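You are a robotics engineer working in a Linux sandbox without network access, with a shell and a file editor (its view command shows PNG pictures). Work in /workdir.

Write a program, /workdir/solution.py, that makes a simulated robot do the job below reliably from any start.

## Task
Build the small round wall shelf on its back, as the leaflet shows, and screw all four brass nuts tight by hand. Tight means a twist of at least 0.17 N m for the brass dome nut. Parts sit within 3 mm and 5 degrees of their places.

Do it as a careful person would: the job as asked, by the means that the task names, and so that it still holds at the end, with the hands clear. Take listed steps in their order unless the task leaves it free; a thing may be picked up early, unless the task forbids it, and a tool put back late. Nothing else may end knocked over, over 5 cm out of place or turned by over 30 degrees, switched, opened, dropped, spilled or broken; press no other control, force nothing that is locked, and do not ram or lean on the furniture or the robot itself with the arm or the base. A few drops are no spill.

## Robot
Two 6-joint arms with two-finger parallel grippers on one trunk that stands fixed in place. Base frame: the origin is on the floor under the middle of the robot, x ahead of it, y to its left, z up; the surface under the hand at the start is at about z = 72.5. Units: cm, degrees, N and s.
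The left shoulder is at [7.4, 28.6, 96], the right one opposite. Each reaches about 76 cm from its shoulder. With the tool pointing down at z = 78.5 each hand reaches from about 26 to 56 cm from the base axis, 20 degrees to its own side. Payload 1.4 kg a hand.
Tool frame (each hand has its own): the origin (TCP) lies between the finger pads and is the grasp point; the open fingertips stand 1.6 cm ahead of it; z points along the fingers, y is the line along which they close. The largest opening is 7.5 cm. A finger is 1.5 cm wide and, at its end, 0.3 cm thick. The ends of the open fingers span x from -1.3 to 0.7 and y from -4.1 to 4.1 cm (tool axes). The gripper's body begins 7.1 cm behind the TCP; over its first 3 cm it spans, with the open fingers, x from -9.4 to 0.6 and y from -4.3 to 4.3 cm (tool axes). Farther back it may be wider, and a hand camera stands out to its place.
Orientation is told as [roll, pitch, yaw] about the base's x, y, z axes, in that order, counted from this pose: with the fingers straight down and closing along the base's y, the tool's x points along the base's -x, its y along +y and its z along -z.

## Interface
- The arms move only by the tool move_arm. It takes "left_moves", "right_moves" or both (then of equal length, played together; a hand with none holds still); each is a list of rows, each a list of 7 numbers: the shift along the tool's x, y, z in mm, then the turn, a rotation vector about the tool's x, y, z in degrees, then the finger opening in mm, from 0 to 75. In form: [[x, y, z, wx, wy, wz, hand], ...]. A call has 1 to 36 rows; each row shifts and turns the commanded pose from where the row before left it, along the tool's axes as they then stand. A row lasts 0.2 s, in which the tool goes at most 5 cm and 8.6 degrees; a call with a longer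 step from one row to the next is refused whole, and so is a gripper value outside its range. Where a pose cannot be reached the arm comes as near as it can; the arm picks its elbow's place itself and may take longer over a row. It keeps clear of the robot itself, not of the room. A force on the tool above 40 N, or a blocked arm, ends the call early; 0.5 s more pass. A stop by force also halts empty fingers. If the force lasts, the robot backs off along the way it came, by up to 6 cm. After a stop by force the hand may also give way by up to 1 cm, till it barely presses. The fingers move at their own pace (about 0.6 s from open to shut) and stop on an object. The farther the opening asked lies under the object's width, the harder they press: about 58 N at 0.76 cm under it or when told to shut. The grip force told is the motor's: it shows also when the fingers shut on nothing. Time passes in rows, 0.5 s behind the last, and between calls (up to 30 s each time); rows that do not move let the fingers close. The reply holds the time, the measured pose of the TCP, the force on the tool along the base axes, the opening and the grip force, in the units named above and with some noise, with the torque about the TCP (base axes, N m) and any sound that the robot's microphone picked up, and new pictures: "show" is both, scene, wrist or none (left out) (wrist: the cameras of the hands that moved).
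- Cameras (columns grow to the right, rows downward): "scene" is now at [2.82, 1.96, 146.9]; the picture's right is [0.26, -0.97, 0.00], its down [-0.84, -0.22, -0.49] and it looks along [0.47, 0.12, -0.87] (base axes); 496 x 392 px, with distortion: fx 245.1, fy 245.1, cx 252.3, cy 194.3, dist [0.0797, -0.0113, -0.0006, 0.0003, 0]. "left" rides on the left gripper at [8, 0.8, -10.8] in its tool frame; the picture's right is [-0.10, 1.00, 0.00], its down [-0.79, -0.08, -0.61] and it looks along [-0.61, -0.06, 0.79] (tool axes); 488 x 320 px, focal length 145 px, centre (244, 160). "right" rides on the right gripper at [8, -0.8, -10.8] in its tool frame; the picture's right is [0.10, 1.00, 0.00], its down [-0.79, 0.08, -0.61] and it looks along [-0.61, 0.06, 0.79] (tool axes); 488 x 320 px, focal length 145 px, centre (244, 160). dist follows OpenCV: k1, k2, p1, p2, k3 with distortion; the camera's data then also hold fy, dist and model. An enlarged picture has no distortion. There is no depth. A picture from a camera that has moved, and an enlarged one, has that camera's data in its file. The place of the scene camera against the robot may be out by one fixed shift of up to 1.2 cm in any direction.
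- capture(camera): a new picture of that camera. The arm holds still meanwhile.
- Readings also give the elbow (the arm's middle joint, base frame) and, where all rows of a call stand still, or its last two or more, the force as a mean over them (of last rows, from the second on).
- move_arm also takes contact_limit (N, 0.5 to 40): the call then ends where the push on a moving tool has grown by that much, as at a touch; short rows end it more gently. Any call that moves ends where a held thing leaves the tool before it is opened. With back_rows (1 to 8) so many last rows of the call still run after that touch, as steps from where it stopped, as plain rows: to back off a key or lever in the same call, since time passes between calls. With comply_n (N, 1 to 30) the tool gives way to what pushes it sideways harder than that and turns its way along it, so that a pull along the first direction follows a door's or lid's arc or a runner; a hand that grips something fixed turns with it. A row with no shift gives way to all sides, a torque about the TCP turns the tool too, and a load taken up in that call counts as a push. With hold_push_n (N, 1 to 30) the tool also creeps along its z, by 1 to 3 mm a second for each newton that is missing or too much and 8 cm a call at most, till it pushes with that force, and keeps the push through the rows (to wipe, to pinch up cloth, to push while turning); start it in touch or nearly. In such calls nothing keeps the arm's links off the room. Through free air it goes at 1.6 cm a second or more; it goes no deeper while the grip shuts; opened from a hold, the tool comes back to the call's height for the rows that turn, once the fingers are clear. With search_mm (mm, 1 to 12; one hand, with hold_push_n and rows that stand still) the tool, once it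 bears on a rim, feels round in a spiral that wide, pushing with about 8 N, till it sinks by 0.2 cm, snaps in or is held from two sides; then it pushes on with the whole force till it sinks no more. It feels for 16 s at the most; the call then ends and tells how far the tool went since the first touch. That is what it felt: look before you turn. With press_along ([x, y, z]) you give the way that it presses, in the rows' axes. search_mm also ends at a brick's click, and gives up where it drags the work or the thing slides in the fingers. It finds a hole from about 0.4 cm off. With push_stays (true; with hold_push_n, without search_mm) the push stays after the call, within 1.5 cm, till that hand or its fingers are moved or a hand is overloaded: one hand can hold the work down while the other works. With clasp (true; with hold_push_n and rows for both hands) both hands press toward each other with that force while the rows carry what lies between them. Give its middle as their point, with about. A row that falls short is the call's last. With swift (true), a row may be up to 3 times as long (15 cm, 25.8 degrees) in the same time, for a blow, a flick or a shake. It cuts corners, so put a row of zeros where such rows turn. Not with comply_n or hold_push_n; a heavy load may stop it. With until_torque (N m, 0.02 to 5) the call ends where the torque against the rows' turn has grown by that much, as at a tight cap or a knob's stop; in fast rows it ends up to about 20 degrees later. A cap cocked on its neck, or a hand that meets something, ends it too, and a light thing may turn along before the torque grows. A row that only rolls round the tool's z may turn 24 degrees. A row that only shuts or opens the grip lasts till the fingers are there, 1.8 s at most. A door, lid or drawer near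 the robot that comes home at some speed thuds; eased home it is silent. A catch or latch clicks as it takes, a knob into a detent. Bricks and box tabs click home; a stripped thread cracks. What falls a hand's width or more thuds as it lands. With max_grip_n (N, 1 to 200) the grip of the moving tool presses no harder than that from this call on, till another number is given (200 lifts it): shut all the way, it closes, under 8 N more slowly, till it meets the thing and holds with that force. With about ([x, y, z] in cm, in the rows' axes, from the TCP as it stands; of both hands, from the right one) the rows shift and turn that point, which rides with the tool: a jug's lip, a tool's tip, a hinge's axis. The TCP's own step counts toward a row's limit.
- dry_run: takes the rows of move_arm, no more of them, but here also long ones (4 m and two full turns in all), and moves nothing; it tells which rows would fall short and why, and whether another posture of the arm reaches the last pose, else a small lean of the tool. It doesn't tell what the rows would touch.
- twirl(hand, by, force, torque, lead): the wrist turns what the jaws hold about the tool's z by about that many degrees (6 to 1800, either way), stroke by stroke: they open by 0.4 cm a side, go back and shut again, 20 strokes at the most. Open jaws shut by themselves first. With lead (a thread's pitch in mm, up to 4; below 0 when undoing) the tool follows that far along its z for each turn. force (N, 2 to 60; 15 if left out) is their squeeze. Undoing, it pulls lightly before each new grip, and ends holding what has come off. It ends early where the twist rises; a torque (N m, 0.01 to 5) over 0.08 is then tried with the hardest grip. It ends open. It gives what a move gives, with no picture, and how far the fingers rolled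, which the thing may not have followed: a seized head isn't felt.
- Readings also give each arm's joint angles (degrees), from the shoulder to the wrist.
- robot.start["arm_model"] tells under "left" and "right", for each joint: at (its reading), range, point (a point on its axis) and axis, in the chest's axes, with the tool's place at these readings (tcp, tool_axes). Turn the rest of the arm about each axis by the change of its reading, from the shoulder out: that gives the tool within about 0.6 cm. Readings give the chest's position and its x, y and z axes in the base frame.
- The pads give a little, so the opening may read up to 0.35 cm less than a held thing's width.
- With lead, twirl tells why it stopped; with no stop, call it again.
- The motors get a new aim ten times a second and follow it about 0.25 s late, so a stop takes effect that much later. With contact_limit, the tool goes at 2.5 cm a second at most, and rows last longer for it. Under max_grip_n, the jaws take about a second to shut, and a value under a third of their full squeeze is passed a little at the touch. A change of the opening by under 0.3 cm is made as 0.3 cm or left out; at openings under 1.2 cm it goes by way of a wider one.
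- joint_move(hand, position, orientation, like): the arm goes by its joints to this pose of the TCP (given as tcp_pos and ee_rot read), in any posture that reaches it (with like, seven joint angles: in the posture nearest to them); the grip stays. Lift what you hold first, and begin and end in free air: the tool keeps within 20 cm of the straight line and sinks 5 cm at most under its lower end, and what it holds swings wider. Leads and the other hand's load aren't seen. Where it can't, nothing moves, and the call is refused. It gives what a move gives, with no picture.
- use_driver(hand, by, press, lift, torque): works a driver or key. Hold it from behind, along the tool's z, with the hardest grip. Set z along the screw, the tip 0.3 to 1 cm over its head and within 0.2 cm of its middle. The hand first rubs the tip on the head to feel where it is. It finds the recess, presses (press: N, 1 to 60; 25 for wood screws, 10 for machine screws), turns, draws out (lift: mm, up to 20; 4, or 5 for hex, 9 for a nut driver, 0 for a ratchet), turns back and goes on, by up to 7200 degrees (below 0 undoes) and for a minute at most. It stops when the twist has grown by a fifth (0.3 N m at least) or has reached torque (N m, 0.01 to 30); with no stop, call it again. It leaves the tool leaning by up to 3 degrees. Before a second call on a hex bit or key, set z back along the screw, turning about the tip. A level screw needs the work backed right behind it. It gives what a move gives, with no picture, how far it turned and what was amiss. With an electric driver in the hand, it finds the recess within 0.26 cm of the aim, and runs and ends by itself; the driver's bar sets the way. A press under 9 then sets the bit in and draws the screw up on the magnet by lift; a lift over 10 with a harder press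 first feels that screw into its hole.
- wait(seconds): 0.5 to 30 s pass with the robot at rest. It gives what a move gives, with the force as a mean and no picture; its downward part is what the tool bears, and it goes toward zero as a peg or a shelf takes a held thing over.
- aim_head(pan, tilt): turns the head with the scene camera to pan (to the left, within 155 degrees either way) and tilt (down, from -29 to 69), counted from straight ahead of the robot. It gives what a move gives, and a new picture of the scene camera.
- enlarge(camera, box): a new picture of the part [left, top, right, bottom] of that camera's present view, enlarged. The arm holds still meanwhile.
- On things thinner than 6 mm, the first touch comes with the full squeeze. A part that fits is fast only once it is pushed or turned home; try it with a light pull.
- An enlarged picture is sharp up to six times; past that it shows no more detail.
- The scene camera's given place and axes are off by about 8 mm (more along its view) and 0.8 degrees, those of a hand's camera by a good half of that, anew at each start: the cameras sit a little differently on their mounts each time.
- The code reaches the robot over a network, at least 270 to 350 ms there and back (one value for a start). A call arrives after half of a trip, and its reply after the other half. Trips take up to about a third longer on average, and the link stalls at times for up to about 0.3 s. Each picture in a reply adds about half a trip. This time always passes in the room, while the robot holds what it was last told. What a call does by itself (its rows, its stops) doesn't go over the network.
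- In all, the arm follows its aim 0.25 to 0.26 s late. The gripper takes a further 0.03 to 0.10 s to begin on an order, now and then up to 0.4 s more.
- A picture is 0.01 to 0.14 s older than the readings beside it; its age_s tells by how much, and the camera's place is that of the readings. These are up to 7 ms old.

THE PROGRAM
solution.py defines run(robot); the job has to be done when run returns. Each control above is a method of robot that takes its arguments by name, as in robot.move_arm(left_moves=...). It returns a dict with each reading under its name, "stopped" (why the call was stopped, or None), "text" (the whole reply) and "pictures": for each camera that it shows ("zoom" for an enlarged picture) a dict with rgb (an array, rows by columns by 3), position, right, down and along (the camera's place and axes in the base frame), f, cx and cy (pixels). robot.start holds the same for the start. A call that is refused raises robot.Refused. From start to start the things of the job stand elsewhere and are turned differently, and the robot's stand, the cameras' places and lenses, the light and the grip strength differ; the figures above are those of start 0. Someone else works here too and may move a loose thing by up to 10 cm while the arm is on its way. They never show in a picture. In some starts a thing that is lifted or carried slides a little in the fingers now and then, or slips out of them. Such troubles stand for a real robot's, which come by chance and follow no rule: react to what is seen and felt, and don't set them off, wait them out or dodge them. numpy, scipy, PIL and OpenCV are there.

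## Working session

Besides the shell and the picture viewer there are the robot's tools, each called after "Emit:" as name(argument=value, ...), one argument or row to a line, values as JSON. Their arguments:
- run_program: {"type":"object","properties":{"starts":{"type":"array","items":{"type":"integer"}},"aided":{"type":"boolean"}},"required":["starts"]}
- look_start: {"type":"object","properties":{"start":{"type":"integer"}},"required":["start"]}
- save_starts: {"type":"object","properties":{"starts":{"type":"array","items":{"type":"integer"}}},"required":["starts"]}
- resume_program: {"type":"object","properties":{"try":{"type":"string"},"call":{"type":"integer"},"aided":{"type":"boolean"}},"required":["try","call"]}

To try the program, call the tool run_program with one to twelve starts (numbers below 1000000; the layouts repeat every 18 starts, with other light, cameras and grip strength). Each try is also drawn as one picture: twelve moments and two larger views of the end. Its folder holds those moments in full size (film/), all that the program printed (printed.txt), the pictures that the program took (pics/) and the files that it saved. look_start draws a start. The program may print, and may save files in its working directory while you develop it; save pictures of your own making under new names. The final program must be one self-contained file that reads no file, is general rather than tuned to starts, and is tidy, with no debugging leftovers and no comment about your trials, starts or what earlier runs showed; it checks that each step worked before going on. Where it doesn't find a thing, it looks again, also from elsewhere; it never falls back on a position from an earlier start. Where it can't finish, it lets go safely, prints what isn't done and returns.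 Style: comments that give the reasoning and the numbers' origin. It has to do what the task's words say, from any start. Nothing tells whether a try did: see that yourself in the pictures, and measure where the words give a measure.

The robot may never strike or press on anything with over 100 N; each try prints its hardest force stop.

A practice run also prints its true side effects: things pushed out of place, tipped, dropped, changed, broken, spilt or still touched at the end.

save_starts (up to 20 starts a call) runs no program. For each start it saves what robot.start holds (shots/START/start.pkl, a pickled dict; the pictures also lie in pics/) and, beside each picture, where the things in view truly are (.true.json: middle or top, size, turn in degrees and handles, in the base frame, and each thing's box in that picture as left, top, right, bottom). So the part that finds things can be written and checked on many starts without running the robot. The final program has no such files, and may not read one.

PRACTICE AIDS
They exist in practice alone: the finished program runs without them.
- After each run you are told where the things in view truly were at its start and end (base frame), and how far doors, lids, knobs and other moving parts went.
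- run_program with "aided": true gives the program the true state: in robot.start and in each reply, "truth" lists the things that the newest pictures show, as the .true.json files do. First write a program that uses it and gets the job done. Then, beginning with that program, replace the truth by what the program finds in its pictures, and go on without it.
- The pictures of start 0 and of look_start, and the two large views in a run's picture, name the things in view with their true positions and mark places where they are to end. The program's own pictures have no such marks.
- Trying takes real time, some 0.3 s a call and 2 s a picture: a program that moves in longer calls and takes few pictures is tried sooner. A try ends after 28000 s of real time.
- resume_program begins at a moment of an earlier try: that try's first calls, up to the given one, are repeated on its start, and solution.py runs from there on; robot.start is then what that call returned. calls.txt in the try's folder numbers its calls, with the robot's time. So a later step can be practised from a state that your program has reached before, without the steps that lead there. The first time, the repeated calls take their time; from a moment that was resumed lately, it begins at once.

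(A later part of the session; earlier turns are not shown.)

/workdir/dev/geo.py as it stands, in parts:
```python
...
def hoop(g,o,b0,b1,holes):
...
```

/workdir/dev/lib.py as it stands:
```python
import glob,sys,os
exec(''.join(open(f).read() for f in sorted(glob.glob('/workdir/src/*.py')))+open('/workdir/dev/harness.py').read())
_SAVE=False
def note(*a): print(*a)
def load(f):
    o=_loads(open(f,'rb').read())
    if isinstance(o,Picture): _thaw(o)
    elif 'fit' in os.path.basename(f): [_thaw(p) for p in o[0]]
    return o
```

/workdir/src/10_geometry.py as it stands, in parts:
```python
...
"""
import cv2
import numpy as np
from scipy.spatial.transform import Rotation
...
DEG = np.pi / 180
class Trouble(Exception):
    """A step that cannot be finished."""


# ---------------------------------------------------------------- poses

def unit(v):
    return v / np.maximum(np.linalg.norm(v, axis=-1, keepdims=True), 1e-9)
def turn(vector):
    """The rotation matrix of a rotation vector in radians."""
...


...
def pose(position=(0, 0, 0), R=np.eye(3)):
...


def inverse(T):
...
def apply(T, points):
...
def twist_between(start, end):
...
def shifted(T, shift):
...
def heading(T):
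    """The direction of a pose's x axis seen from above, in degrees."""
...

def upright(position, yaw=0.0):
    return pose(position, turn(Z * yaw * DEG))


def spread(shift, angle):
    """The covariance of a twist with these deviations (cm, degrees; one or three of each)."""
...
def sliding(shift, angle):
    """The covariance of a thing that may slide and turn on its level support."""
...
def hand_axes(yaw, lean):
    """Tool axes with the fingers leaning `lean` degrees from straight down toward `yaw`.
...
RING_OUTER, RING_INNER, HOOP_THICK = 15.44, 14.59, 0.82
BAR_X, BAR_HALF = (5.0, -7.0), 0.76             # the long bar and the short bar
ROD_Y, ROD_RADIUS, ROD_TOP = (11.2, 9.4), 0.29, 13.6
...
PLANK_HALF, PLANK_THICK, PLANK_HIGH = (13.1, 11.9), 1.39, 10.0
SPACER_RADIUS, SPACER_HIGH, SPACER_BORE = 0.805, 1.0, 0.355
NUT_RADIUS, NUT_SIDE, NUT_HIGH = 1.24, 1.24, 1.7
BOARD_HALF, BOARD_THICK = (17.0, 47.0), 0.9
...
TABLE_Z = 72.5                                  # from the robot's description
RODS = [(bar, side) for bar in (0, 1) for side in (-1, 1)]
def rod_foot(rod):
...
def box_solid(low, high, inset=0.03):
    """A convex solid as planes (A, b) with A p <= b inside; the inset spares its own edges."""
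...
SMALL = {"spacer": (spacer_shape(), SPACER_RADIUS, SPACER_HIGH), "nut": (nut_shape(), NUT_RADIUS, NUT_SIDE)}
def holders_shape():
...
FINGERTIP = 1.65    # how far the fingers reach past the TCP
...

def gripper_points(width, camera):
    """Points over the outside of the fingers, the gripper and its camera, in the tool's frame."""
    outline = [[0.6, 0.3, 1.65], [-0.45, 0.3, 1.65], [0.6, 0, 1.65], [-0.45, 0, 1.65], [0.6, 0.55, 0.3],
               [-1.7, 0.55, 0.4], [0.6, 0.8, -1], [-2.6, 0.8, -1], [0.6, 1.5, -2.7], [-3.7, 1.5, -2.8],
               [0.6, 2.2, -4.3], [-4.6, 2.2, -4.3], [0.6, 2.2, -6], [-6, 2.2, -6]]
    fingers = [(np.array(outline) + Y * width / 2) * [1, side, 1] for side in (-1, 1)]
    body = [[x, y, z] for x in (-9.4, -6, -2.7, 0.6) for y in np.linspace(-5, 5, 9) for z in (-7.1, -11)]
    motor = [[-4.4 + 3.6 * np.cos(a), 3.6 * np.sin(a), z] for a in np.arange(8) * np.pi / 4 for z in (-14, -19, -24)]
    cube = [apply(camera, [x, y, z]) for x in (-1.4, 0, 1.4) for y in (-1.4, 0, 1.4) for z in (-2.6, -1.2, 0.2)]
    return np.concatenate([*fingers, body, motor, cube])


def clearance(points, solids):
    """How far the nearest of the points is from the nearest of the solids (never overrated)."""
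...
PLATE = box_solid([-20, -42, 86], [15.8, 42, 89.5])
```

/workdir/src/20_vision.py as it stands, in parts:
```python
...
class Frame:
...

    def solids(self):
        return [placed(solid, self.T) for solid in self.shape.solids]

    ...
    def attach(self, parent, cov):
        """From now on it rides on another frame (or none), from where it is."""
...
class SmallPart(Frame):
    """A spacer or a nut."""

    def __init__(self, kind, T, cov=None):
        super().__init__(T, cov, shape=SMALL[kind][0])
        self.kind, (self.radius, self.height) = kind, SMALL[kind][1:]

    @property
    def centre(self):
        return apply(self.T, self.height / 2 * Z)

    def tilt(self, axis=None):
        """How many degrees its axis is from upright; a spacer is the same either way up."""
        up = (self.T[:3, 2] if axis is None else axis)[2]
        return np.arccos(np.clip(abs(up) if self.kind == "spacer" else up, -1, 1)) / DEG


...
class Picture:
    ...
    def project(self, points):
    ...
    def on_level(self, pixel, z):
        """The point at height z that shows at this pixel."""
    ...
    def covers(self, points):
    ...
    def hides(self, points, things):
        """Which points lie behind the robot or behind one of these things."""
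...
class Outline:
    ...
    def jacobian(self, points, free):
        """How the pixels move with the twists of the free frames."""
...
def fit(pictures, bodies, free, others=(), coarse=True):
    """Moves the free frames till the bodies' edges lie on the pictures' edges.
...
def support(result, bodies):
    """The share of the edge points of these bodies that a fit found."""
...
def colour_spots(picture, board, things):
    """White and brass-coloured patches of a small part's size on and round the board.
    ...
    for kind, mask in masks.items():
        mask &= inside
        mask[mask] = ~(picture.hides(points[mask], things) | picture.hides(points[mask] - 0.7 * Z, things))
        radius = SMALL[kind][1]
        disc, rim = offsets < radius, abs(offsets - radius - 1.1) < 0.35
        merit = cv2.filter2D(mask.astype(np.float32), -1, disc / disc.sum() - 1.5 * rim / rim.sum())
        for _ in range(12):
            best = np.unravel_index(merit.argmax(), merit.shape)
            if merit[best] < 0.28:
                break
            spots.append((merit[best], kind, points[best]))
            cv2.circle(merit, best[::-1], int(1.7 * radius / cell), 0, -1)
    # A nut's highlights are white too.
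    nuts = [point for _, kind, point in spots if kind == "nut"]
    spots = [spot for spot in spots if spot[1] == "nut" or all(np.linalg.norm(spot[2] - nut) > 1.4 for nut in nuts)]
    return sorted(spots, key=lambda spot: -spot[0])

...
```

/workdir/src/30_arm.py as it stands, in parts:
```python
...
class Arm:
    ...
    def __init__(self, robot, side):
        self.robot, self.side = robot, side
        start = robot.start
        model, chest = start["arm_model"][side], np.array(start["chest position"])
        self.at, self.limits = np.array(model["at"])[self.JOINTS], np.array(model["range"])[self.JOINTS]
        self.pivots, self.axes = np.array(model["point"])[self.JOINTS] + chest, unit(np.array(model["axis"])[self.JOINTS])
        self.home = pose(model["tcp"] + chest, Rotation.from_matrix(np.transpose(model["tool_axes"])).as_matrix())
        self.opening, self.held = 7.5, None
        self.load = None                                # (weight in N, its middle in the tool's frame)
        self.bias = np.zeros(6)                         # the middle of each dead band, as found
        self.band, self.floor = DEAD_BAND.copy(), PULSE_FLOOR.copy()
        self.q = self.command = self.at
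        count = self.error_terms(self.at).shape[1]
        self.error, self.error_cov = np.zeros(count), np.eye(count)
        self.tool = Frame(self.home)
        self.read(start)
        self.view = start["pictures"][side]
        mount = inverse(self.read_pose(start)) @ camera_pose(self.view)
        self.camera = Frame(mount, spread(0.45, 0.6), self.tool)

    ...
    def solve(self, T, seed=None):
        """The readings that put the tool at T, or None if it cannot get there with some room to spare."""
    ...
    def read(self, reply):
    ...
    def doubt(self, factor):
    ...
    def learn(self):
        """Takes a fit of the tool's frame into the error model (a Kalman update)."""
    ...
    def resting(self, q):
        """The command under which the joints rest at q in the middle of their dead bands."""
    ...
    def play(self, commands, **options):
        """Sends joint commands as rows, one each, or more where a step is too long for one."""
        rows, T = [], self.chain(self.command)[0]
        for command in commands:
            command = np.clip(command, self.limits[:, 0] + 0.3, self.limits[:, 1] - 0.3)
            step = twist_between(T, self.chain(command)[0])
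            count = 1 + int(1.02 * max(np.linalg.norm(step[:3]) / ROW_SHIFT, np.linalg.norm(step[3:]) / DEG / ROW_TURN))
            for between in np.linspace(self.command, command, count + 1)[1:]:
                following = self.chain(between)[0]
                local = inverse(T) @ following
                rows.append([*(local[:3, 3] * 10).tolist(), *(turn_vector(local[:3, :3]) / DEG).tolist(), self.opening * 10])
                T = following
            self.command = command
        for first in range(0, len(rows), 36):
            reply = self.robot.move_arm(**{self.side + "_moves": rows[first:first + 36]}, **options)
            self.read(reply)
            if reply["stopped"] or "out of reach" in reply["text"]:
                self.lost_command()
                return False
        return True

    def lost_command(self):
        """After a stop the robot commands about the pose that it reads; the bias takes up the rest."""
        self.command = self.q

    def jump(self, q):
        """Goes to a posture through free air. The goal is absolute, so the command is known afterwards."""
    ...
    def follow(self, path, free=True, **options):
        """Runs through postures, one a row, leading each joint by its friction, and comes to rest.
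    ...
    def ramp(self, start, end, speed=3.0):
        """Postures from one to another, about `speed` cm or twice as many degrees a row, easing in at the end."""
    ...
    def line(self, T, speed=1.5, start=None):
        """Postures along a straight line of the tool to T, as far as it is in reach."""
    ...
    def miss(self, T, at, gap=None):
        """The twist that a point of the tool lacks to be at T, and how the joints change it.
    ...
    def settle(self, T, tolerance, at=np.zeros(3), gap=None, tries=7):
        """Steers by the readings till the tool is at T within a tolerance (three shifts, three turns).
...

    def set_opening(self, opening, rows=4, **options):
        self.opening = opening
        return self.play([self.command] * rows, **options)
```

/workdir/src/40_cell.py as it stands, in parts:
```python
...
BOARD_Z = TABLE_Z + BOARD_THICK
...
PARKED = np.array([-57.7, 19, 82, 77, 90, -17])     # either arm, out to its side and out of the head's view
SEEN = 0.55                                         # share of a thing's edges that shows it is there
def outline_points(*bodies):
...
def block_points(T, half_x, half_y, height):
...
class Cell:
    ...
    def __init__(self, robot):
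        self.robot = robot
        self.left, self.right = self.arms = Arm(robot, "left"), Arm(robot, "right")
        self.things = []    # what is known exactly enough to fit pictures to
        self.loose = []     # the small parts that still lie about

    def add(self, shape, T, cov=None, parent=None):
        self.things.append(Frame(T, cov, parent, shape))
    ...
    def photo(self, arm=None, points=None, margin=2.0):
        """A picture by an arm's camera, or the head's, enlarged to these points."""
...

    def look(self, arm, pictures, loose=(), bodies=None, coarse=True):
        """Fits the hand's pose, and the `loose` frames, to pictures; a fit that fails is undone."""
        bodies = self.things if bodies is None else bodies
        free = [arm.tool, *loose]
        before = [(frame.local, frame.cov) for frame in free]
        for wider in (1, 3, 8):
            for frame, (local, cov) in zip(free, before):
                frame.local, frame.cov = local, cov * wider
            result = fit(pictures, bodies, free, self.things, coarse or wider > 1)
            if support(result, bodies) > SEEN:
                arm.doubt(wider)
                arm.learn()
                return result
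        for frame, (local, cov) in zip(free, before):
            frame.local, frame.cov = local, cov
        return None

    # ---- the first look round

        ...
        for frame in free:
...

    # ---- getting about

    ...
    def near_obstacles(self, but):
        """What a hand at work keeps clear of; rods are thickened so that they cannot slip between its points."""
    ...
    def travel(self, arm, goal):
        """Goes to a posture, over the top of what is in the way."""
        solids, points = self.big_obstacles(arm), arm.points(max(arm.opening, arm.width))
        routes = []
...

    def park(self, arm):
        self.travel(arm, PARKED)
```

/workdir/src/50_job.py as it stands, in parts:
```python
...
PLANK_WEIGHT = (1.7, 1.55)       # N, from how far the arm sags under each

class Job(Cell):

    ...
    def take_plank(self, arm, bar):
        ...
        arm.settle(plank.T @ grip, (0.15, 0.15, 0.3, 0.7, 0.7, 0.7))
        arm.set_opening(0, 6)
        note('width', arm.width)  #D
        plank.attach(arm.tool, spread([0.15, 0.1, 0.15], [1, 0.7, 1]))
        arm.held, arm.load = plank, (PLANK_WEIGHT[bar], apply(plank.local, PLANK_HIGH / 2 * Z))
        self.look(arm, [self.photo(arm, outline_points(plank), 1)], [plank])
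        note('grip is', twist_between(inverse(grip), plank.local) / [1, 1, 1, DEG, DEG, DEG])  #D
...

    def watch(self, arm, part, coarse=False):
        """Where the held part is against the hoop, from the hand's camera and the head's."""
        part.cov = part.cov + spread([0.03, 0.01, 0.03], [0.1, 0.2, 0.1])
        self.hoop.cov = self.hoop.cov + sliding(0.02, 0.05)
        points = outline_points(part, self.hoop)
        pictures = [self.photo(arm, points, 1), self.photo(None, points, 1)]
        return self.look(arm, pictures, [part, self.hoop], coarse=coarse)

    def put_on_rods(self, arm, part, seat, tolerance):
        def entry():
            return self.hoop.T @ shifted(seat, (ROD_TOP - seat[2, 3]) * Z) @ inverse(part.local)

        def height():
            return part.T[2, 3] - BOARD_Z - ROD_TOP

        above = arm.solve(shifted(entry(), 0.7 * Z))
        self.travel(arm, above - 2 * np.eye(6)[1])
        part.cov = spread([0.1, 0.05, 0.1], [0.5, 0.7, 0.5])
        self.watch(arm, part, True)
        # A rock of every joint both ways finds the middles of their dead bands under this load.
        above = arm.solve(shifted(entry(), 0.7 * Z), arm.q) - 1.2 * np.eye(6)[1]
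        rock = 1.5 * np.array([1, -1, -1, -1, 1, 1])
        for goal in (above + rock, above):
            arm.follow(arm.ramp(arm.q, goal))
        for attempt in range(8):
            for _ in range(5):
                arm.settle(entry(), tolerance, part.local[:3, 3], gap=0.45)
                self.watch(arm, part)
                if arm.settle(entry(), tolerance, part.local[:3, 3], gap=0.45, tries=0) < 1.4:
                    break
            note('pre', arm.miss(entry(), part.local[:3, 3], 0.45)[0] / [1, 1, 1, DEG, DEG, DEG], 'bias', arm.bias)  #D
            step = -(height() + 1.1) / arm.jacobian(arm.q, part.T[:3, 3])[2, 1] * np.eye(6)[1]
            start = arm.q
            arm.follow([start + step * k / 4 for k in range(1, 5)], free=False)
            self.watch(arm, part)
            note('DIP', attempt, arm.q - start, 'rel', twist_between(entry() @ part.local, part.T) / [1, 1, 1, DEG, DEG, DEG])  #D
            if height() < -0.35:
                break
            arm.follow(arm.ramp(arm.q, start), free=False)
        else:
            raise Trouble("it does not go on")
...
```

```bash
cd /workdir; python3 - <<'E'
p='src/20_vision.py'; s=open(p).read()
s=s.replace("if merit[best] < 0.28:","if merit[best] < 0.45:")
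open(p,'w').write(s)

p='src/30_arm.py'; s=open(p).read()
s=s.replace('''    def solids(self):
        """The arm's links''','''    def bearing(self, point):
        """The direction from the shoulder to a point, in degrees, and how far it is on the level."""
        x, y, _ = point - self.pivots[0]
        return np.arctan2(y, x) / DEG, np.hypot(x, y)

    def strain(self, poses):
        """A cost for working at these poses, from how near the joints come to their ends; None if out of reach."""
        q, cost = None, 0
        for T in poses:
            q = self.solve(T, q)
            if q is None:
                return None
            room = np.minimum(q - self.limits[:, 0], self.limits[:, 1] - q)
            cost = max(cost, max(0, 55 - q[2]) + 2 * (14 - room).clip(0).sum())
        return cost

    def solids(self):
        """The arm's links''')
s=s.replace('''            self.read(reply)
            if reply["stopped"] or "out of reach" in reply["text"]:
                self.lost_command()
                return False
        return True
''','''            self.read(reply)
            done = not reply["stopped"] and "out of reach" not in reply["text"]
            if not done:
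                note('STOPPED', reply["stopped"], reply["text"][:300])  #D
                self.lost_command()
            if self.held is not None and self.width < self.held_width / 2:
                raise Dropped("a part slipped out of the fingers")
            if not done:
                return False
        return True
''')
s=s.replace('''        self.opening, self.held = 7.5, None
''','''        self.opening, self.held, self.held_width = 7.5, None, 0.0
''')
s=s.replace('''    def set_opening(self, opening, rows=4, **options):''','''    def grip(self, part, width, weight, middle):
        """Shuts the fingers on a part that is so wide; returns whether they found it."""
        self.set_opening(0, 6)
        note('width', self.width)  #D
        if abs(self.width - width) > 0.4:      # the pads give by up to 0.35 cm
            return False
        part.attach(self.tool, spread([0.15, 0.15, 0.15], [1, 1, 1]))
        self.held, self.held_width, self.load = part, self.width, (weight, apply(part.local, middle))
        return True

    def let_go(self, opening):
        """Takes the strain off the joints, so that the hand does not spring away, and opens."""
        if self.held is not None:
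            self.held.attach(None, spread(0.1, 1))
        self.load = self.held = None
        self.play([self.resting(self.q)] * 2)
        self.set_opening(opening)

    def lift(self, height, speed=1.5):
        self.follow(self.line(shifted(self.tool.T, height * Z), speed)[0] or [self.q - 2 * np.eye(6)[1]])

    def set_opening(self, opening, rows=4, **options):''')
open(p,'w').write(s)

p='src/10_geometry.py'; s=open(p).read()
s=s.replace('''    """A step that cannot be finished."""
''','''    """A step that cannot be finished."""


class Dropped(Trouble):
    """What a hand held has left it."""
''')
s=s.replace('''def upright(position''','''def wrapped(degrees):
    return (degrees + 180) % 360 - 180


def upright(position''')
open(p,'w').write(s)

p='src/40_cell.py'; s=open(p).read()
a=s.index('    def look('); b=s.index('    # ---- the first look round')
s=s[:a]+'''    def look(self, arm, pictures, loose=(), coarse=True):
        """Fits the hand's pose, and the `loose` frames, to pictures; returns whether all of them showed.

        If they do not, the search is widened twice; a fit that still fails is undone.
        """
        bodies = self.things + [frame for frame in loose if frame not in self.things]
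        telling = [body for body in bodies if body is not self.board]     # its dark edges are often lost
        free = [arm.tool, *loose]
        before = [(frame.local, frame.cov) for frame in free]
        for wider, slack in ((1, 0), (3, 0.15), (8, 0.4)):
            for frame, (local, cov) in zip(free, before):
                frame.local, frame.cov = local, cov * wider
                if frame.parent is arm.tool:
                    frame.cov = frame.cov + spread([slack, 0.1 * slack, slack], [2 * slack, 15 * slack, 2 * slack])
                elif frame is not arm.tool:
                    frame.cov = frame.cov + sliding(slack, 4 * slack)
            result = fit(pictures, bodies, free, self.things, coarse or wider > 1)
            if support(result, telling) > SEEN and all(result[frame][0] > SEEN for frame in loose):
                arm.doubt(wider)
                arm.learn()
                return True
        for frame, (local, cov) in zip(free, before):
            frame.local, frame.cov = local, cov
        return False

'''+s[b:]
a=s.index('    # ---- getting about')
s=s[:a]+'''    # ---- the small parts that lie about

    def off_board(self, point):
        """How far a point lies beyond the board's edge; below zero, how far inside it."""
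        return (abs(apply(inverse(self.board.T), point)[:2]) - BOARD_HALF).max()

    def floor_at(self, point):
        return TABLE_Z if self.off_board(point) > 0 else BOARD_Z

    def note_loose(self, picture, near=None):
        """Brings the list of loose parts up to date with a picture, or with its part within 9 cm of a point."""
        def counts(point):
            return near is None or np.linalg.norm((point - near)[:2]) < 9

        def in_plain_view(part):
            points = block_points(pose(part.centre - 0.4 * Z), 1.3, 1.3, 0.8)
            return counts(part.centre) and picture.covers(points).all() and not picture.hides(points, things).any()

        things, found = [thing for thing in self.things if thing is not self.board], []
        for merit, kind, point in colour_spots(picture, self.board.T, things):
            floor = self.floor_at(point)
            point = picture.on_level(picture.project(point), floor + 0.8)
            if counts(point):
                found.append(SmallPart(kind, pose([*point[:2], floor]), merit=merit))
        self.loose = found + [old for old in self.loose if not in_plain_view(old)
                              and all(np.linalg.norm(old.centre - new.centre) > 1.5 for new in found)]
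        note('loose', *['%s%.2f(%.1f,%.1f)' % (p.kind[0], p.merit, *p.centre[:2]) for p in self.loose if self.off_board(p.centre) < 3])  #D

    def identify(self, picture, guess):
        """How the part lies that shows at a guess: standing, on its side or aslant. None if it is no part."""
        def tried(R, height, cov, handicap):
            centre = picture.on_level(picture.project(guess.centre + 0.3 * Z), guess.T[2, 3] + height + 0.15)
            part = SmallPart(guess.kind, pose(centre - 0.15 * Z - guess.height / 2 * R[:, 2], R), cov)
            share, count = fit([picture], [part], [part], self.things + others)[part]
            return (share - handicap if count > 20 else 0), part

        others = [part for part in self.loose if part is not guess]
        results = [tried(np.eye(3), guess.height / 2, spread([0.3, 0.3, 0.05], [0.5, 0.5, 1]), 0)]
        if results[0][0] < 0.78:
            for yaw in range(0, 180 if guess.kind == "spacer" else 360, 30):
                for tilt, cov in ((90, spread([0.3, 0.3, 0.05], [1, 1, 12])), (35, spread(0.35, 12))):
                    results.append(tried(turn(Z * yaw * DEG) @ turn(Y * tilt * DEG), guess.radius, cov, 0.05))
        share, part = max(results, key=lambda result: result[0])
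        note('identify', guess.kind, '%.2f tilt %.0f' % (share, part.tilt()), part.centre, part.T[:3, 2])  #D
        return part if share > SEEN else None

'''+s[a:]
s=s.replace('''        """Goes to a posture, over the top of what is in the way."""
''','''        """Goes to a posture, over the top of what is in the way, once the other arm is out of it."""
        if goal is None:
            raise Trouble(f"a place is out of the {arm.side} arm's reach")
        for other in self.arms:
            if other is not arm and goal is not PARKED:
                self.park(other)
''')
s=s.replace('''    def park(self, arm):
        self.travel(arm, PARKED)''','''    def park(self, arm):
        if abs(arm.q - PARKED).max() > 5:
            self.travel(arm, PARKED)''')
open(p,'w').write(s)

p='src/20_vision.py'; s=open(p).read()
s=s.replace('''    """A spacer or a nut."""

    def __init__(self, kind, T, cov=None):
        super().__init__(T, cov, shape=SMALL[kind][0])
        self.kind, (self.radius, self.height) = kind, SMALL[kind][1:]
''','''    """A spacer or a nut; `merit` tells how surely it was seen."""

    def __init__(self, kind, T, cov=None, merit=1.0):
        super().__init__(T, cov, shape=SMALL[kind][0])
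        self.kind, self.merit, (self.radius, self.height) = kind, merit, SMALL[kind][1:]
''')
open(p,'w').write(s)
E
cat > src/45_small.py <<'E'


# ---------------------------------------------------------------- picking up spacers and nuts

LEANS = range(-40, 46, 5)       # beyond these the gripper's body or its camera meets the board
FINGER_PLAY = 0.55              # between each open finger and a small part
STANDS = 10                     # degrees of tilt up to which a part counts as standing
SMALL_WEIGHT = {"spacer": 0.02, "nut": 0.3}     # N, from their sizes in plastic and brass


def small_grip(part, centre, yaw, lean, standing=True):
    """The hand's pose round a small part's centre.

    The part's axis crosses the fingertips' edge a little inside its lower corner, which
    then stands about 1.5 mm above the part's underside.
    """
    R = hand_axes(yaw, lean)
    depth = part.height / 2 - 0.27 if standing else 0.45
    return pose(centre - depth * Z - R @ [0.08 + lean / 120, 0, FINGERTIP], R)


class Grip:
    """A way to hold a small part: the hand's yaw and lean, and the width between the fingers."""

    def __init__(self, part, yaw, lean, width, cost):
        self.part, self.yaw, self.lean, self.width, self.cost = part, yaw, lean, width, cost
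        self.opening = width + 2 * FINGER_PLAY

    @property
    def T(self):
        return small_grip(self.part, self.part.centre, self.yaw, self.lean, self.part.tilt() < STANDS)


class Picker(Cell):
    """Finds the small parts, picks them up and, where that helps, sets them down elsewhere."""

    def room_for(self, arm, T, opening, obstacles):
        """How clear the hand is of everything at a pose near the board, and on its way down to it."""
        points = apply(T, gripper_points(opening, arm.camera.local))
        fingers, rest = np.split(points, [FINGER_POINTS])
        floors = [box_solid([-200, -200, 0], [200, 200, TABLE_Z]), *self.board.solids()]
        return min(clearance(points, obstacles), clearance(rest, floors), 10 * clearance(fingers, floors),
                   *(clearance(points + lift * Z, [PLATE]) - 0.7 for lift in (0, 3, 6, 9)))

    def grips(self, arm, part, lean_costs):
        """The ways in which an arm can take a part with these leans, best first."""
        outward, axis = arm.bearing(part.centre)[0], part.T[:3, 2]
        toward, tilt = np.arctan2(axis[1], axis[0]) / DEG, part.tilt()
        if tilt < STANDS:
            ways = [(outward + k, 2 * part.radius, 0) for k in range(-165, 180, 15)]
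        elif tilt < 60:     # the jaws will turn a slanting part square to them
            ways = [(toward + k, 2 * part.radius + 0.7 * abs(np.sin(k * DEG)), 60 * abs(np.sin(k * DEG)))
                    for k in range(-180, 180, 15)]
        else:               # by its round side, or else by its ends
            ends = NUT_HIGH if part.kind == "nut" else SPACER_HIGH
            ways = [(toward + k, *((ends, 120) if k % 180 else (2 * part.radius, 0))) for k in (-90, 0, 90, 180)]
        options = [Grip(part, yaw, lean, width, cost + lean_cost + abs(wrapped(yaw - outward)) / 4)
                   for yaw, width, cost in ways for lean, lean_cost in lean_costs.items()]
        obstacles, ready = self.near_obstacles(part), []
        for grip in sorted(options, key=lambda grip: grip.cost):
            while ready and ready[0].cost <= grip.cost:
                yield ready.pop(0)
            room = self.room_for(arm, grip.T, grip.opening, obstacles)
            strain = arm.strain([grip.T, shifted(grip.T, 3 * Z)]) if room > 0.2 else None
            if strain is not None:
                grip.cost += strain + 50 * max(0, 0.9 - room)
                ready = sorted([*ready, grip], key=lambda grip: grip.cost)
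        yield from ready

    # ---- finding one

    def view_from_above(self, arm, point, again=0):
        """Brings the hand's camera over a point; asked again, from another side."""
        part, obstacles = SmallPart("nut", pose(point)), self.near_obstacles(None)
        outward = arm.bearing(point)[0]
        liked = outward + (0, 45, -45)[again % 3]
        options = [(abs(k) / 3 + abs(lean - 15) + 6 * lift + 4 * back, liked + k, lean, lift, back)
                   for k in range(-120, 121, 30) for lean in range(-15, 46, 15) for lift in (5, 9, 15) for back in (0, 5)]
        for _, yaw, lean, lift, back in sorted(options):
            T = small_grip(part, part.centre + lift * Z + back * X, yaw, lean)
            if self.room_for(arm, T, 4.0, obstacles) > 1.5 and arm.strain([T]) is not None:
                arm.opening = 4.0
                self.travel(arm, arm.solve(T))
                return True
        return False

    def misgivings(self, part):
        """Grows with how unlikely it is that a coloured patch is a part."""
        failures = sum(np.linalg.norm(point - part.centre) < 2 for point in self.failures)
        return failures + max(0, self.off_board(part.centre)) / 3 + 2 * max(0, 0.75 - part.merit)

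    def searches(self):
        """Looks for the small parts, each time more widely."""
        def head_view(y):
            self.note_loose(self.photo(None, block_points(self.board.T @ pose([0, y, 0]), 19, 15, 1), 0))

        head_view(-35)      # the end of the board where they are laid out
        yield
        for arm in self.arms:
            self.park(arm)
        for y in (-48, 40, 15, -10, -35):
            head_view(y)
        yield
        for x, y in ((-15, -35), (0, -38), (13, -35), (-15, -18), (0, -20), (13, -18), (-15, 0), (0, 0), (12, 0),
                     (-15, 18), (12, 18)):
            point = apply(self.board.T, [x, y, 0])
            arm = self.nearest_arm(point)
            if self.view_from_above(arm, point):
                picture = self.photo(arm, [point], 11)
                self.look(arm, [picture])
                self.note_loose(picture, point)
                yield

    def nearest_arm(self, point):
        return min(self.arms, key=lambda arm: arm.bearing(point)[1])

    def candidates(self, kind):
        for _ in self.searches():
            likely = [part for part in self.loose if part.kind == kind and self.misgivings(part) < 1]
            if likely:
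                return likely
        return sorted((part for part in self.loose if part.kind == kind), key=self.misgivings)[:1]

    def inspect(self, arm, guess):
        """Looks at a candidate from close by; returns the part as it lies, or None."""
        if not self.view_from_above(arm, guess.T[:3, 3], int(self.misgivings(guess))):
            return None
        picture = self.photo(arm, [guess.centre], 7)
        self.look(arm, [picture])
        self.note_loose(picture, guess.centre)
        near = [part for part in self.loose if part.kind == guess.kind and np.linalg.norm(part.centre - guess.centre) < 2]
        part = self.identify(picture, near[0]) if near else None
        if part is not None:
            self.loose[self.loose.index(near[0])] = part
        return part

    # ---- taking it

    def pick(self, arm, grip):
        """Takes a part, looking again on the way down since it may have been moved; returns whether it is held."""
        def seen():
            part.cov = part.cov + sliding(0.03, 1)
            return self.look(arm, [self.photo(arm, [part.centre], 5)], [part])

        part, arm.opening = grip.part, grip.opening
        self.travel(arm, arm.solve(shifted(grip.T, 2.4 * Z)))
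        if not seen():
            return False
        arm.settle(shifted(grip.T, 2.4 * Z), (0.2, 0.2, 0.5, 2, 2, 3), FINGERTIP * Z)
        arm.follow(arm.line(shifted(grip.T, 0.1 * Z), 0.8)[0], free=False)
        held = seen()
        if held:
            arm.settle(grip.T, (0.2, 0.2, 0.11, 2, 2, 4), FINGERTIP * Z)
            held = arm.grip(part, grip.width, SMALL_WEIGHT[part.kind], np.zeros(3))
        if not held:
            arm.let_go(grip.opening)
        else:
            self.loose.remove(part)
            part.local[1, 3] -= (inverse(arm.tool.T) @ pose(part.centre))[1, 3]      # the jaws centre it
            self.look(arm, [self.photo(arm, [part.centre], 5)], [part])
            note('in hand', apply(inverse(arm.tool.T), part.centre), 'height %.2f' % (part.T[2, 3] - BOARD_Z), 'tilt %.1f' % part.tilt())  #D
        arm.lift(2.5)
        return held

    def free_spots(self, part, taker, lean_costs):
        """Clear places on the board from which `taker` could take a part well, best first."""
        obstacles, spots = self.near_obstacles(part)[1:], []
        for x in np.arange(-14.5, 15, 2.4):
            for y in np.arange(-44, -10, 2.4):
                point = apply(self.board.T, [x, y, 0])
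                room = min(clearance(point[None] + 0.5 * Z, obstacles),
                           np.linalg.norm((point - self.hoop.T[:3, 3])[:2]) - RING_OUTER)
                if room > 2.4:
                    spots.append((abs(taker.bearing(point)[1] - 38) - 2 * min(room, 5) + max(0, 27 - point[0]), point))
        for _, point in sorted(spots, key=lambda spot: spot[0])[:25]:
            grip = next(self.grips(taker, SmallPart(part.kind, pose(point)), lean_costs), None)
            if grip is not None:
                yield grip.cost, point

    def set_down_pose(self, arm, grip, point):
        """The cost and the hand's pose for setting a part down at a point as upright as may be, or None.

        A part let go within 40 degrees of upright falls on to its base, as it is wider than high.
        """
        part, obstacles, options = grip.part, self.near_obstacles(grip.part), []
        local = inverse(grip.T) @ part.T
        outward = arm.bearing(point)[0]
        for lean in LEANS:
            tilt = part.tilt(hand_axes(0, lean) @ local[:3, 2])
            if part.tilt() > STANDS or lean == grip.lean:
                options += [(tilt + 3 * max(0, tilt - 35) + abs(k) / 4, outward + k, lean) for k in range(-105, 106, 15)]
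        for cost, yaw, lean in sorted(options):
            T = self.lowered(arm, part.shape, local, pose(point, hand_axes(yaw, lean)))
            if self.room_for(arm, T, grip.opening, obstacles) > 0.8:
                strain = arm.strain([T, shifted(T, 3 * Z)])
                if strain is not None and strain < 25:
                    return cost + strain, T
        return None

    @staticmethod
    def lowered(arm, shape, local, T):
        """The hand's pose, turned as T, that has a held part over T's place and just on the board."""
        part = apply(local, shape.edges[:, 0]) @ T[:3, :3].T
        fingers = gripper_points(2.0, arm.camera.local)[:FINGER_POINTS] @ T[:3, :3].T
        lowest = min(part[:, 2].min(), fingers[:, 2].min() - 0.1)
        return shifted(T, -np.r_[part.mean(0)[:2], lowest])

    def relay(self, arm, part, taker, lean_costs):
        """Moves a part to where `taker` can take it with one of the given leans; returns whether it did."""
        spots = sorted(itertools.islice(self.free_spots(part, taker, lean_costs), 6), key=lambda spot: spot[0])
        plans = {}
        for grip in self.grips(arm, part, {lean: abs(lean - 15) / 2 for lean in LEANS}):
            if plans and grip.cost > min(plans):
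                break
            for cost, point in spots:
                found = self.set_down_pose(arm, grip, point)
                if found is not None:
                    plans[grip.cost + cost - spots[0][0] + found[0]] = grip, pose(point, found[1][:3, :3])
                    break
        if not plans:
            return False
        grip, T = plans[min(plans)]
        note('relay', arm.side, 'yaw %.0f lean %d cost %.0f' % (grip.yaw, grip.lean, min(plans)), 'to', T[:3, 3], T[:3, 2])  #D
        if not self.pick(arm, grip):
            return False
        self.travel(arm, arm.solve(shifted(self.lowered(arm, part.shape, part.local, T), 2.4 * Z)))
        self.look(arm, [self.photo(arm, [T[:3, 3]], 9)], [part])
        arm.follow(arm.line(self.lowered(arm, part.shape, part.local, T), 0.6)[0], free=False)
        arm.let_go(grip.opening)
        arm.lift(3)
        self.loose.append(SmallPart(part.kind, pose(T[:3, 3])))
        return True

    def fetch(self, arm, kind, lean_costs):
        """Ends with a part upright in this arm's fingers, at one of the given leans; returns the grip."""
        def direct(part):
            return next(self.grips(arm, part, lean_costs), None) if part.tilt() < STANDS else None

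        for _ in range(14):
            options = [(part, direct(part)) for part in self.candidates(kind)]
            if not options:
                break
            guess, grip = min(options, key=lambda option: 60 * self.misgivings(option[0]) + (
                option[1].cost if option[1] else 100 + arm.bearing(option[0].centre)[1]))
            hand = arm if grip else self.nearest_arm(guess.centre)
            part = self.inspect(hand, guess)
            grip = direct(part) if part is not None and hand is arm else None
            if grip is not None:
                note('direct', arm.side, 'yaw %.0f lean %d cost %.0f' % (grip.yaw, grip.lean, grip.cost))  #D
                if self.pick(arm, grip):
                    return grip
            if grip is not None or part is None or not self.relay(hand, part, arm, lean_costs):
                self.failures.append(guess.centre)
        raise Trouble(f"no {kind} could be picked up")
E
python3 - <<'E'
p='/workdir/src/10_geometry.py'; s=open(p).read()
s=s.replace('import cv2\n','import itertools\n\nimport cv2\n')
s=s.replace('''def gripper_points(width, camera):
    """Points over the outside of the fingers, the gripper and its camera, in the tool's frame."""''','''FINGER_POINTS = 28      # so many of the gripper's points belong to the fingers, and come first


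def gripper_points(width, camera):
    """Points over the outside of the fingers, the gripper and its camera, in the tool's frame."""''')
open(p,'w').write(s)
p='/workdir/src/40_cell.py'; s=open(p).read()
s=s.replace('''        self.loose = []     # the small parts that still lie about
''','''        self.loose = []     # the small parts that still lie about
        self.failures = []  # places where a small part was not to be had
''')
open(p,'w').write(s)
p='/workdir/src/50_job.py'; s=open(p).read()
s=s.replace('class Job(Cell)','class Job(Picker)')
s=s.replace('''        arm.set_opening(0, 6)
        note('width', arm.width)  #D
        plank.attach(arm.tool, spread([0.15, 0.1, 0.15], [1, 0.7, 1]))
        arm.held, arm.load = plank, (PLANK_WEIGHT[bar], apply(plank.local, PLANK_HIGH / 2 * Z))
''','''        arm.grip(plank, PLANK_THICK, PLANK_WEIGHT[bar], PLANK_HIGH / 2 * Z)
''')
a=s.index('    def watch(')
s=s[:a]+'''    def watch(self, arm, part, coarse=False):
        """Where the held part is against the hoop, from the hand's camera and the head's."""
        part.cov = part.cov + spread([0.03, 0.01, 0.03], [0.1, 0.2, 0.1])
        self.hoop.cov = self.hoop.cov + sliding(0.02, 0.05)
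        points = outline_points(part, self.hoop)
        if isinstance(part, SmallPart):
            pictures = [self.photo(arm, [part.centre - Z], 4.5), self.photo(None, [part.centre], 1)]
            pictures += [self.photo(arm, points, 1)] if coarse else []
        else:
            pictures = [self.photo(arm, points, 1), self.photo(None, points, 1)]
        return self.look(arm, pictures, [part, self.hoop], coarse=coarse)

    def entry(self, part, seat):
        """The hand's pose that has the held part over its seat with its underside level with the rods' tips."""
        return self.hoop.T @ shifted(seat, (ROD_TOP - seat[2, 3]) * Z) @ inverse(part.local)

    def bring_over(self, arm, part, seat):
        above = arm.solve(shifted(self.entry(part, seat), 0.7 * Z))
        self.travel(arm, above - 2 * np.eye(6)[1])
        part.cov = part.cov + spread([0.1, 0.05, 0.1], [0.5, 0.7, 0.5])
        self.watch(arm, part, True)
        # A rock of every joint both ways finds the middles of their dead bands under this load.
        above = arm.solve(shifted(self.entry(part, seat), 0.7 * Z), arm.q) - 1.2 * np.eye(6)[1]
        rock = 1.5 * np.array([1, -1, -1, -1, 1, 1])
        for goal in (above + rock, above):
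            arm.follow(arm.ramp(arm.q, goal))

    def dip(self, arm, part, seat, tolerance, depth):
        """Lines the part up just above the rods and lowers it by the shoulder alone; returns how far it went on."""
        for _ in range(5):
            arm.settle(self.entry(part, seat), tolerance, part.local[:3, 3], gap=0.45)
            self.watch(arm, part)
            if arm.settle(self.entry(part, seat), tolerance, part.local[:3, 3], gap=0.45, tries=0) < 1.4:
                break
        note('pre', arm.miss(self.entry(part, seat), part.local[:3, 3], 0.45)[0] / [1, 1, 1, DEG, DEG, DEG], 'bias', arm.bias)  #D
        tips = BOARD_Z + ROD_TOP
        step = (tips - depth - part.T[2, 3]) / arm.jacobian(arm.q, part.T[:3, 3])[2, 1] * np.eye(6)[1]
        start = arm.q
        arm.follow([start + step * k / 4 for k in range(1, 5)], free=False)
        self.watch(arm, part)
        note('DIP', arm.q - start, 'rel', twist_between(self.entry(part, seat) @ part.local, part.T) / [1, 1, 1, DEG, DEG, DEG])  #D
        return tips - part.T[2, 3], start

    def put_on_rods(self, arm, part, seat, tolerance):
        self.bring_over(arm, part, seat)
        for _ in range(8):
            depth, start = self.dip(arm, part, seat, tolerance, 1.1)
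            if depth > 0.35:
                break
            arm.follow(arm.ramp(arm.q, start), free=False)
        else:
            raise Trouble("it does not go on")
        way = ROD_TOP - seat[2, 3]
        for depth in [*np.arange(4.5, way - 2, 5.0), way + 0.3, way + 0.6]:
            arm.follow(arm.line(shifted(self.entry(part, seat), -depth * Z), 0.7)[0], free=False)
            self.hoop.cov = self.hoop.cov + sliding(0.1, 0.3)
            self.watch(arm, part, True)
            note('rel', twist_between(self.hoop.T @ seat, part.T) / [1, 1, 1, DEG, DEG, DEG], 'hoop', self.hoop.T[:3, 3], heading(self.hoop.T))  #D
            if part.T[2, 3] - BOARD_Z - seat[2, 3] < 0.2:
                break

    def leave_on_hoop(self, arm, part, seat, opening):
        arm.let_go(opening)
        part.parent, part.local = self.hoop, seat
        if part not in self.things:
            self.things.append(part)

    def fit_plank(self, bar):
        arm, plank, seat = self.right, self.planks[bar], pose([BAR_X[bar], 0, HOOP_THICK])
        self.take_plank(arm, bar)
        self.put_on_rods(arm, plank, seat, (0.04, 0.04, 0.22, 0.8, 0.8, 0.2))
        self.leave_on_hoop(arm, plank, seat, 4.5)

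    # ---- spacers

    def stances(self, arm, kind, rod, height, sweep):
        """For each lean that serves at a rod, a cost and the best yaw; `sweep` is the turn needed either way."""
        part = SmallPart(kind, self.hoop.T @ pose(rod_foot(rod) + height * Z))
        outward = arm.bearing(part.centre)[0]
        points, found = gripper_points(2 * part.radius + 2 * FINGER_PLAY, arm.camera.local), {}
        for lean in range(0, max(LEANS) + 1, 5):
            for yaw in outward + np.array([0, -20, 20, -40, 40]):
                poses = [small_grip(part, part.centre + lift * Z, yaw + k, lean)
                         for lift, k in ((ROD_TOP + 1 - height, 0), (0, -sweep), (0, sweep))]
                strain = arm.strain(poses) if all(clearance(apply(T, points), [PLATE]) > 2 for T in poses) else None
                if strain is not None:
                    cost = strain + abs(lean - 20) / 2 + abs(yaw - outward) / 4
                    found[lean] = min(found.get(lean, (cost, yaw)), (cost, yaw))
        best = min((cost for cost, _ in found.values()), default=0)
        return {lean: item for lean, item in found.items() if item[0] < best + 15}

    def fetch_for_rod(self, kind, rod, height, sweep=0):
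        """Picks up a part for a rod; returns the arm, the part and its seat on the hoop."""
        arm = self.nearest_arm(apply(self.hoop.T, [0, 40 * rod[1], 0]))
        stances = self.stances(arm, kind, rod, height, sweep)
        note('stances', arm.side, rod, {k: (round(c), round(y)) for k, (c, y) in stances.items()})  #D
        if not stances:
            raise Trouble("a rod is out of reach")
        grip = self.fetch(arm, kind, {lean: cost for lean, (cost, _) in stances.items()})
        # The part is round, so its seat is turned to suit the arm.
        turned = hand_axes(stances[grip.lean][1], grip.lean) @ grip.part.local[:3, :3]
        return arm, grip.part, upright(rod_foot(rod) + height * Z, heading(turned) - heading(self.hoop.T))

    def fit_spacer(self, rod):
        arm, spacer, seat = self.fetch_for_rod("spacer", rod, HOOP_THICK + PLANK_HIGH)
        self.put_on_rods(arm, spacer, seat, (0.035, 0.035, 0.22, 2, 2, 8))
        self.leave_on_hoop(arm, spacer, seat, 2 * (SPACER_RADIUS + FINGER_PLAY))
'''
open(p,'w').write(s)
E
cat > dev/t_plan.py <<'E'
exec(open('/workdir/dev/lib.py').read())
import time
def upgrade(j):
    if not hasattr(j,'holders'): j.holders=j.add(holders_shape(),np.eye(4),parent=j.board); j.loose=[]; j.failures=[]
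for s,c in ((0,99),(1,127),(11,115),(16,112)):
    j,_=load(f'runs/016_start{s}/ck{c:04d}.pkl'); upgrade(j)
    j.note_loose(load(f'runs/016_start{s}/pic{c:04d}.pkl'))
    for rod in RODS:
        arm=j.left if rod[1]>0 else j.right
        for kind,h,sw in (('spacer',10.82,0),('nut',12.64,40)):
            t=time.time(); st=j.stances(arm,kind,rod,h,sw); lc={k:c for k,(c,y) in st.items()}
            out=[]
            for p in j.loose:
                if p.kind==kind and j.misgivings(p)<1:
                    g=next(j.grips(arm,p,lc),None); out.append(g and (round(g.yaw),g.lean,round(g.cost)))
            t1=time.time()-t
            sp=[(round(c),p[:2].round(1).tolist()) for c,p in itertools.islice(j.free_spots(SmallPart(kind,pose()),arm,lc),3)] if rod[1]>0 else ''
            print(s,rod,kind,{k:round(c) for k,c in lc.items()},out,sp,'%.1f %.1fs'%(t1,time.time()-t-t1))
E
python3 dev/t_plan.py
```

```text
loose n0.94(48.6,-31.2) n0.94(55.5,-31.2) n0.94(41.7,-31.3) n0.88(37.4,-24.3) s0.83(55.6,-27.0) s0.83(60.8,-25.5) s0.83(46.4,-22.8) s0.79(32.2,-22.2)
0 (0, -1) spacer {20: 2, 25: 2, 30: 5, 35: 8, 40: 10, 45: 12} [(3, 20, 2), (5, 25, 2), (10, 20, 2), (17, 20, 2)]  0.3 0.0s
0 (0, -1) nut {20: 5, 25: 2, 30: 5, 35: 8, 40: 10, 45: 12} [(-2, 25, 2), (-1, 25, 2), (-2, 25, 2), (10, 25, 2)]  0.4 0.0s
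0 (0, 1) spacer {5: 15, 10: 5, 15: 2, 20: 0, 25: 2, 30: 5, 35: 8, 40: 10, 45: 12} [None, None, (-38, 45, 32), (-63, 30, 5)] [(0, [30.7, -5.0]), (0, [30.7, -7.4]), (0, [30.7, -2.6])] 4.4 0.0s
0 (0, 1) nut {5: 15, 10: 5, 15: 2, 20: 0, 25: 2, 30: 5, 35: 8, 40: 10, 45: 12} [None, None, None, (-75, 40, 15)] [(0, [30.7, -5.0]), (0, [30.7, -7.4]), (0, [30.7, -2.6])] 5.4 0.0s
0 (1, -1) spacer {5: 8, 10: 5, 15: 2, 20: 0, 25: 2, 30: 5, 35: 8, 40: 10, 45: 12} [(3, 20, 0), (5, 20, 1), (10, 20, 0), (17, 20, 0)]  0.3 0.0s
0 (1, -1) nut {5: 8, 10: 5, 15: 2, 20: 0, 25: 2, 30: 5, 35: 8, 40: 10, 45: 12} [(-2, 20, 0), (-1, 20, 0), (-2, 20, 0), (10, 20, 0)]  0.4 0.0s
0 (1, 1) spacer {0: 10, 5: 8, 10: 5, 15: 2, 20: 0, 25: 2, 30: 5, 35: 8, 40: 10, 45: 12} [None, None, (-38, 45, 32), (-63, 30, 5)] [(0, [30.7, -5.0]), (0, [30.7, -7.4]), (0, [30.7, -2.6])] 4.8 0.0s
0 (1, 1) nut {0: 10, 5: 8, 10: 5, 15: 2, 20: 0, 25: 2, 30: 5, 35: 8, 40: 10, 45: 12} [None, None, None, (-75, 40, 15)] [(0, [30.7, -5.0]), (0, [30.7, -7.4]), (0, [30.7, -2.6])] 6.0 0.0s
loose n0.95(60.7,-33.7) n0.94(54.1,-35.5) n0.94(49.8,-35.2) n0.88(41.5,-33.5) s0.84(34.0,-34.8) s0.84(59.6,-29.5) s0.83(43.4,-29.7) s0.81(40.1,-27.3)
1 (0, -1) spacer {25: 12, 30: 5, 35: 8, 40: 10, 45: 12} [(-10, 30, 5), (1, 30, 5), (0, 30, 8), (4, 30, 5)]  0.3 0.0s
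1 (0, -1) nut {25: 22, 30: 10, 35: 8, 40: 10, 45: 12} [(-4, 35, 8), (-7, 35, 8), (-7, 35, 8), (-6, 35, 8)]  0.5 0.0s
1 (0, 1) spacer {20: 3, 25: 2, 30: 5, 35: 8, 40: 10, 45: 12} [None, None, None, (-59, 45, 25)] [(2, [36.2, -9.3]), (2, [36.2, -11.7]), (2, [36.2, -6.9])] 3.8 0.0s
1 (0, 1) nut {20: 6, 25: 2, 30: 5, 35: 8, 40: 10, 45: 12} [None, None, None, None] [(2, [36.2, -9.3]), (2, [36.2, -11.7]), (2, [36.2, -6.9])] 4.6 0.0s
1 (1, -1) spacer {5: 12, 10: 5, 15: 2, 20: 0, 25: 2, 30: 5, 35: 8, 40: 10, 45: 12} [(-10, 20, 0), (1, 20, 0), (0, 20, 0), (4, 20, 0)]  0.3 0.0s
1 (1, -1) nut {5: 12, 10: 5, 15: 2, 20: 0, 25: 2, 30: 5, 35: 8, 40: 10, 45: 12} [(-4, 25, 2), (-7, 20, 0), (-7, 20, 0), (-6, 20, 0)]  0.4 0.0s
1 (1, 1) spacer {0: 10, 5: 8, 10: 5, 15: 2, 20: 0, 25: 2, 30: 5, 35: 8, 40: 10, 45: 12} [None, None, None, (-59, 45, 25)] [(0, [36.2, -9.3]), (0, [36.2, -11.7]), (0, [36.2, -6.9])] 6.3 0.0s
1 (1, 1) nut {0: 10, 5: 8, 10: 5, 15: 2, 20: 0, 25: 2, 30: 5, 35: 8, 40: 10, 45: 12} [None, None, None, None] [(0, [36.2, -9.3]), (0, [36.2, -11.7]), (0, [36.2, -6.9])] 7.3 0.0s
loose n0.89(38.0,-39.3) n0.88(42.6,-38.3) n0.88(31.8,-39.2) n0.87(27.2,-35.6) s0.83(51.5,-35.2) s0.82(20.0,-30.5) s0.80(36.4,-31.5) s0.72(40.9,-30.2)
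11 (0, -1) spacer {0: 10, 5: 8, 10: 5, 15: 2, 20: 0, 25: 2, 30: 5, 35: 8, 40: 10, 45: 12} [(-7, 20, 0), None, (-3, 20, 0), (-90, 0, 33)]  0.8 0.0s
11 (0, -1) nut {0: 10, 5: 8, 10: 5, 15: 2, 20: 0, 25: 2, 30: 5, 35: 8, 40: 10, 45: 12} [(-16, 20, 0), (-13, 20, 0), (-20, 15, 2), (-60, 20, 11)]  0.4 0.0s
11 (0, 1) spacer {0: 10, 5: 8, 10: 5, 15: 2, 20: 0, 25: 2, 30: 5, 35: 8, 40: 10, 45: 12} [None, None, None, None] [(6, [23.3, -15.3]), (6, [25.7, -15.3]), (20, [23.3, -12.9])] 4.4 0.7s
11 (0, 1) nut {0: 10, 5: 8, 10: 5, 15: 2, 20: 0, 25: 2, 30: 5, 35: 8, 40: 10, 45: 12} [None, None, None, None] [(6, [23.3, -15.3]), (6, [25.7, -15.3]), (20, [23.3, -12.9])] 6.6 0.6s
11 (1, -1) spacer {0: 10, 5: 8, 10: 5, 15: 2, 20: 0, 25: 8, 30: 10, 35: 12} [(-7, 20, 0), None, (-3, 20, 0), (-90, 0, 33)]  0.5 0.0s
11 (1, -1) nut {0: 10, 5: 8, 10: 5, 15: 2, 20: 0, 25: 2} [(-16, 20, 0), (-13, 20, 0), (-20, 15, 2), (-60, 20, 11)]  0.3 0.0s
11 (1, 1) spacer {0: 10, 5: 8, 10: 5, 15: 2, 20: 0, 25: 2, 30: 10, 35: 12} [None, None, None, None] [(6, [23.3, -15.3]), (6, [25.7, -15.3]), (20, [23.3, -12.9])] 3.4 0.5s
11 (1, 1) nut {0: 10, 5: 8, 10: 5, 15: 2, 20: 0, 25: 2, 30: 5} [None, None, None, None] [(6, [23.3, -15.3]), (6, [25.7, -15.3]), (20, [23.3, -12.9])] 4.5 0.4s
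loose n0.94(38.7,-25.6) n0.93(45.3,-24.4) n0.92(31.6,-25.5) s0.82(43.6,-20.3) s0.82(35.6,-19.1) s0.82(45.1,-16.7) s0.81(22.2,-16.3)
16 (0, -1) spacer {10: 8, 15: 2, 20: 0, 25: 2, 30: 5, 35: 8, 40: 10, 45: 12} [(15, 20, 0), (20, 20, 0), (19, 20, 0), (85, 15, 38)]  0.5 0.0s
16 (0, -1) nut {10: 8, 15: 2, 20: 0, 25: 2, 30: 5, 35: 8, 40: 10, 45: 12} [(8, 20, 0), (8, 20, 0), (10, 15, 2)]  0.5 0.0s
16 (0, 1) spacer {0: 10, 5: 8, 10: 5, 15: 2, 20: 0, 25: 2, 30: 5, 35: 8, 40: 10, 45: 12} [(-53, 40, 10), (-59, 30, 5), (-50, 35, 8), (-131, 45, 28)] [(4, [23.2, -4.1]), (10, [25.6, -1.7]), (4, [23.2, -6.5])] 0.6 0.1s
16 (0, 1) nut {0: 10, 5: 8, 10: 5, 15: 2, 20: 0, 25: 2, 30: 5, 35: 8, 40: 10, 45: 12} [(-75, 45, 16), (-54, 45, 29), (-65, 35, 9)] [(4, [23.2, -4.1]), (10, [25.6, -1.7]), (4, [23.2, -6.5])] 1.6 0.1s
16 (1, -1) spacer {0: 10, 5: 8, 10: 5, 15: 2, 20: 0, 25: 2, 30: 5, 35: 8, 40: 10, 45: 12} [(15, 20, 0), (20, 20, 0), (19, 20, 0), (70, 0, 21)]  0.3 0.0s
16 (1, -1) nut {0: 10, 5: 8, 10: 5, 15: 2, 20: 0, 25: 2, 30: 5} [(8, 20, 0), (8, 20, 0), (10, 15, 2)]  0.4 0.0s
16 (1, 1) spacer {0: 10, 5: 8, 10: 5, 15: 2, 20: 0, 25: 2} [None, (-59, 25, 8), None, (-86, 10, 28)] [(4, [23.2, -4.1]), (10, [25.6, -1.7]), (4, [23.2, -6.5])] 2.3 0.1s
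16 (1, 1) nut {0: 10, 5: 8, 10: 5, 15: 2, 20: 0, 25: 2, 30: 5} [None, None, (-65, 30, 24)] [(4, [23.2, -4.1]), (10, [25.6, -1.7]), (4, [23.2, -6.5])] 3.0 0.1s
```

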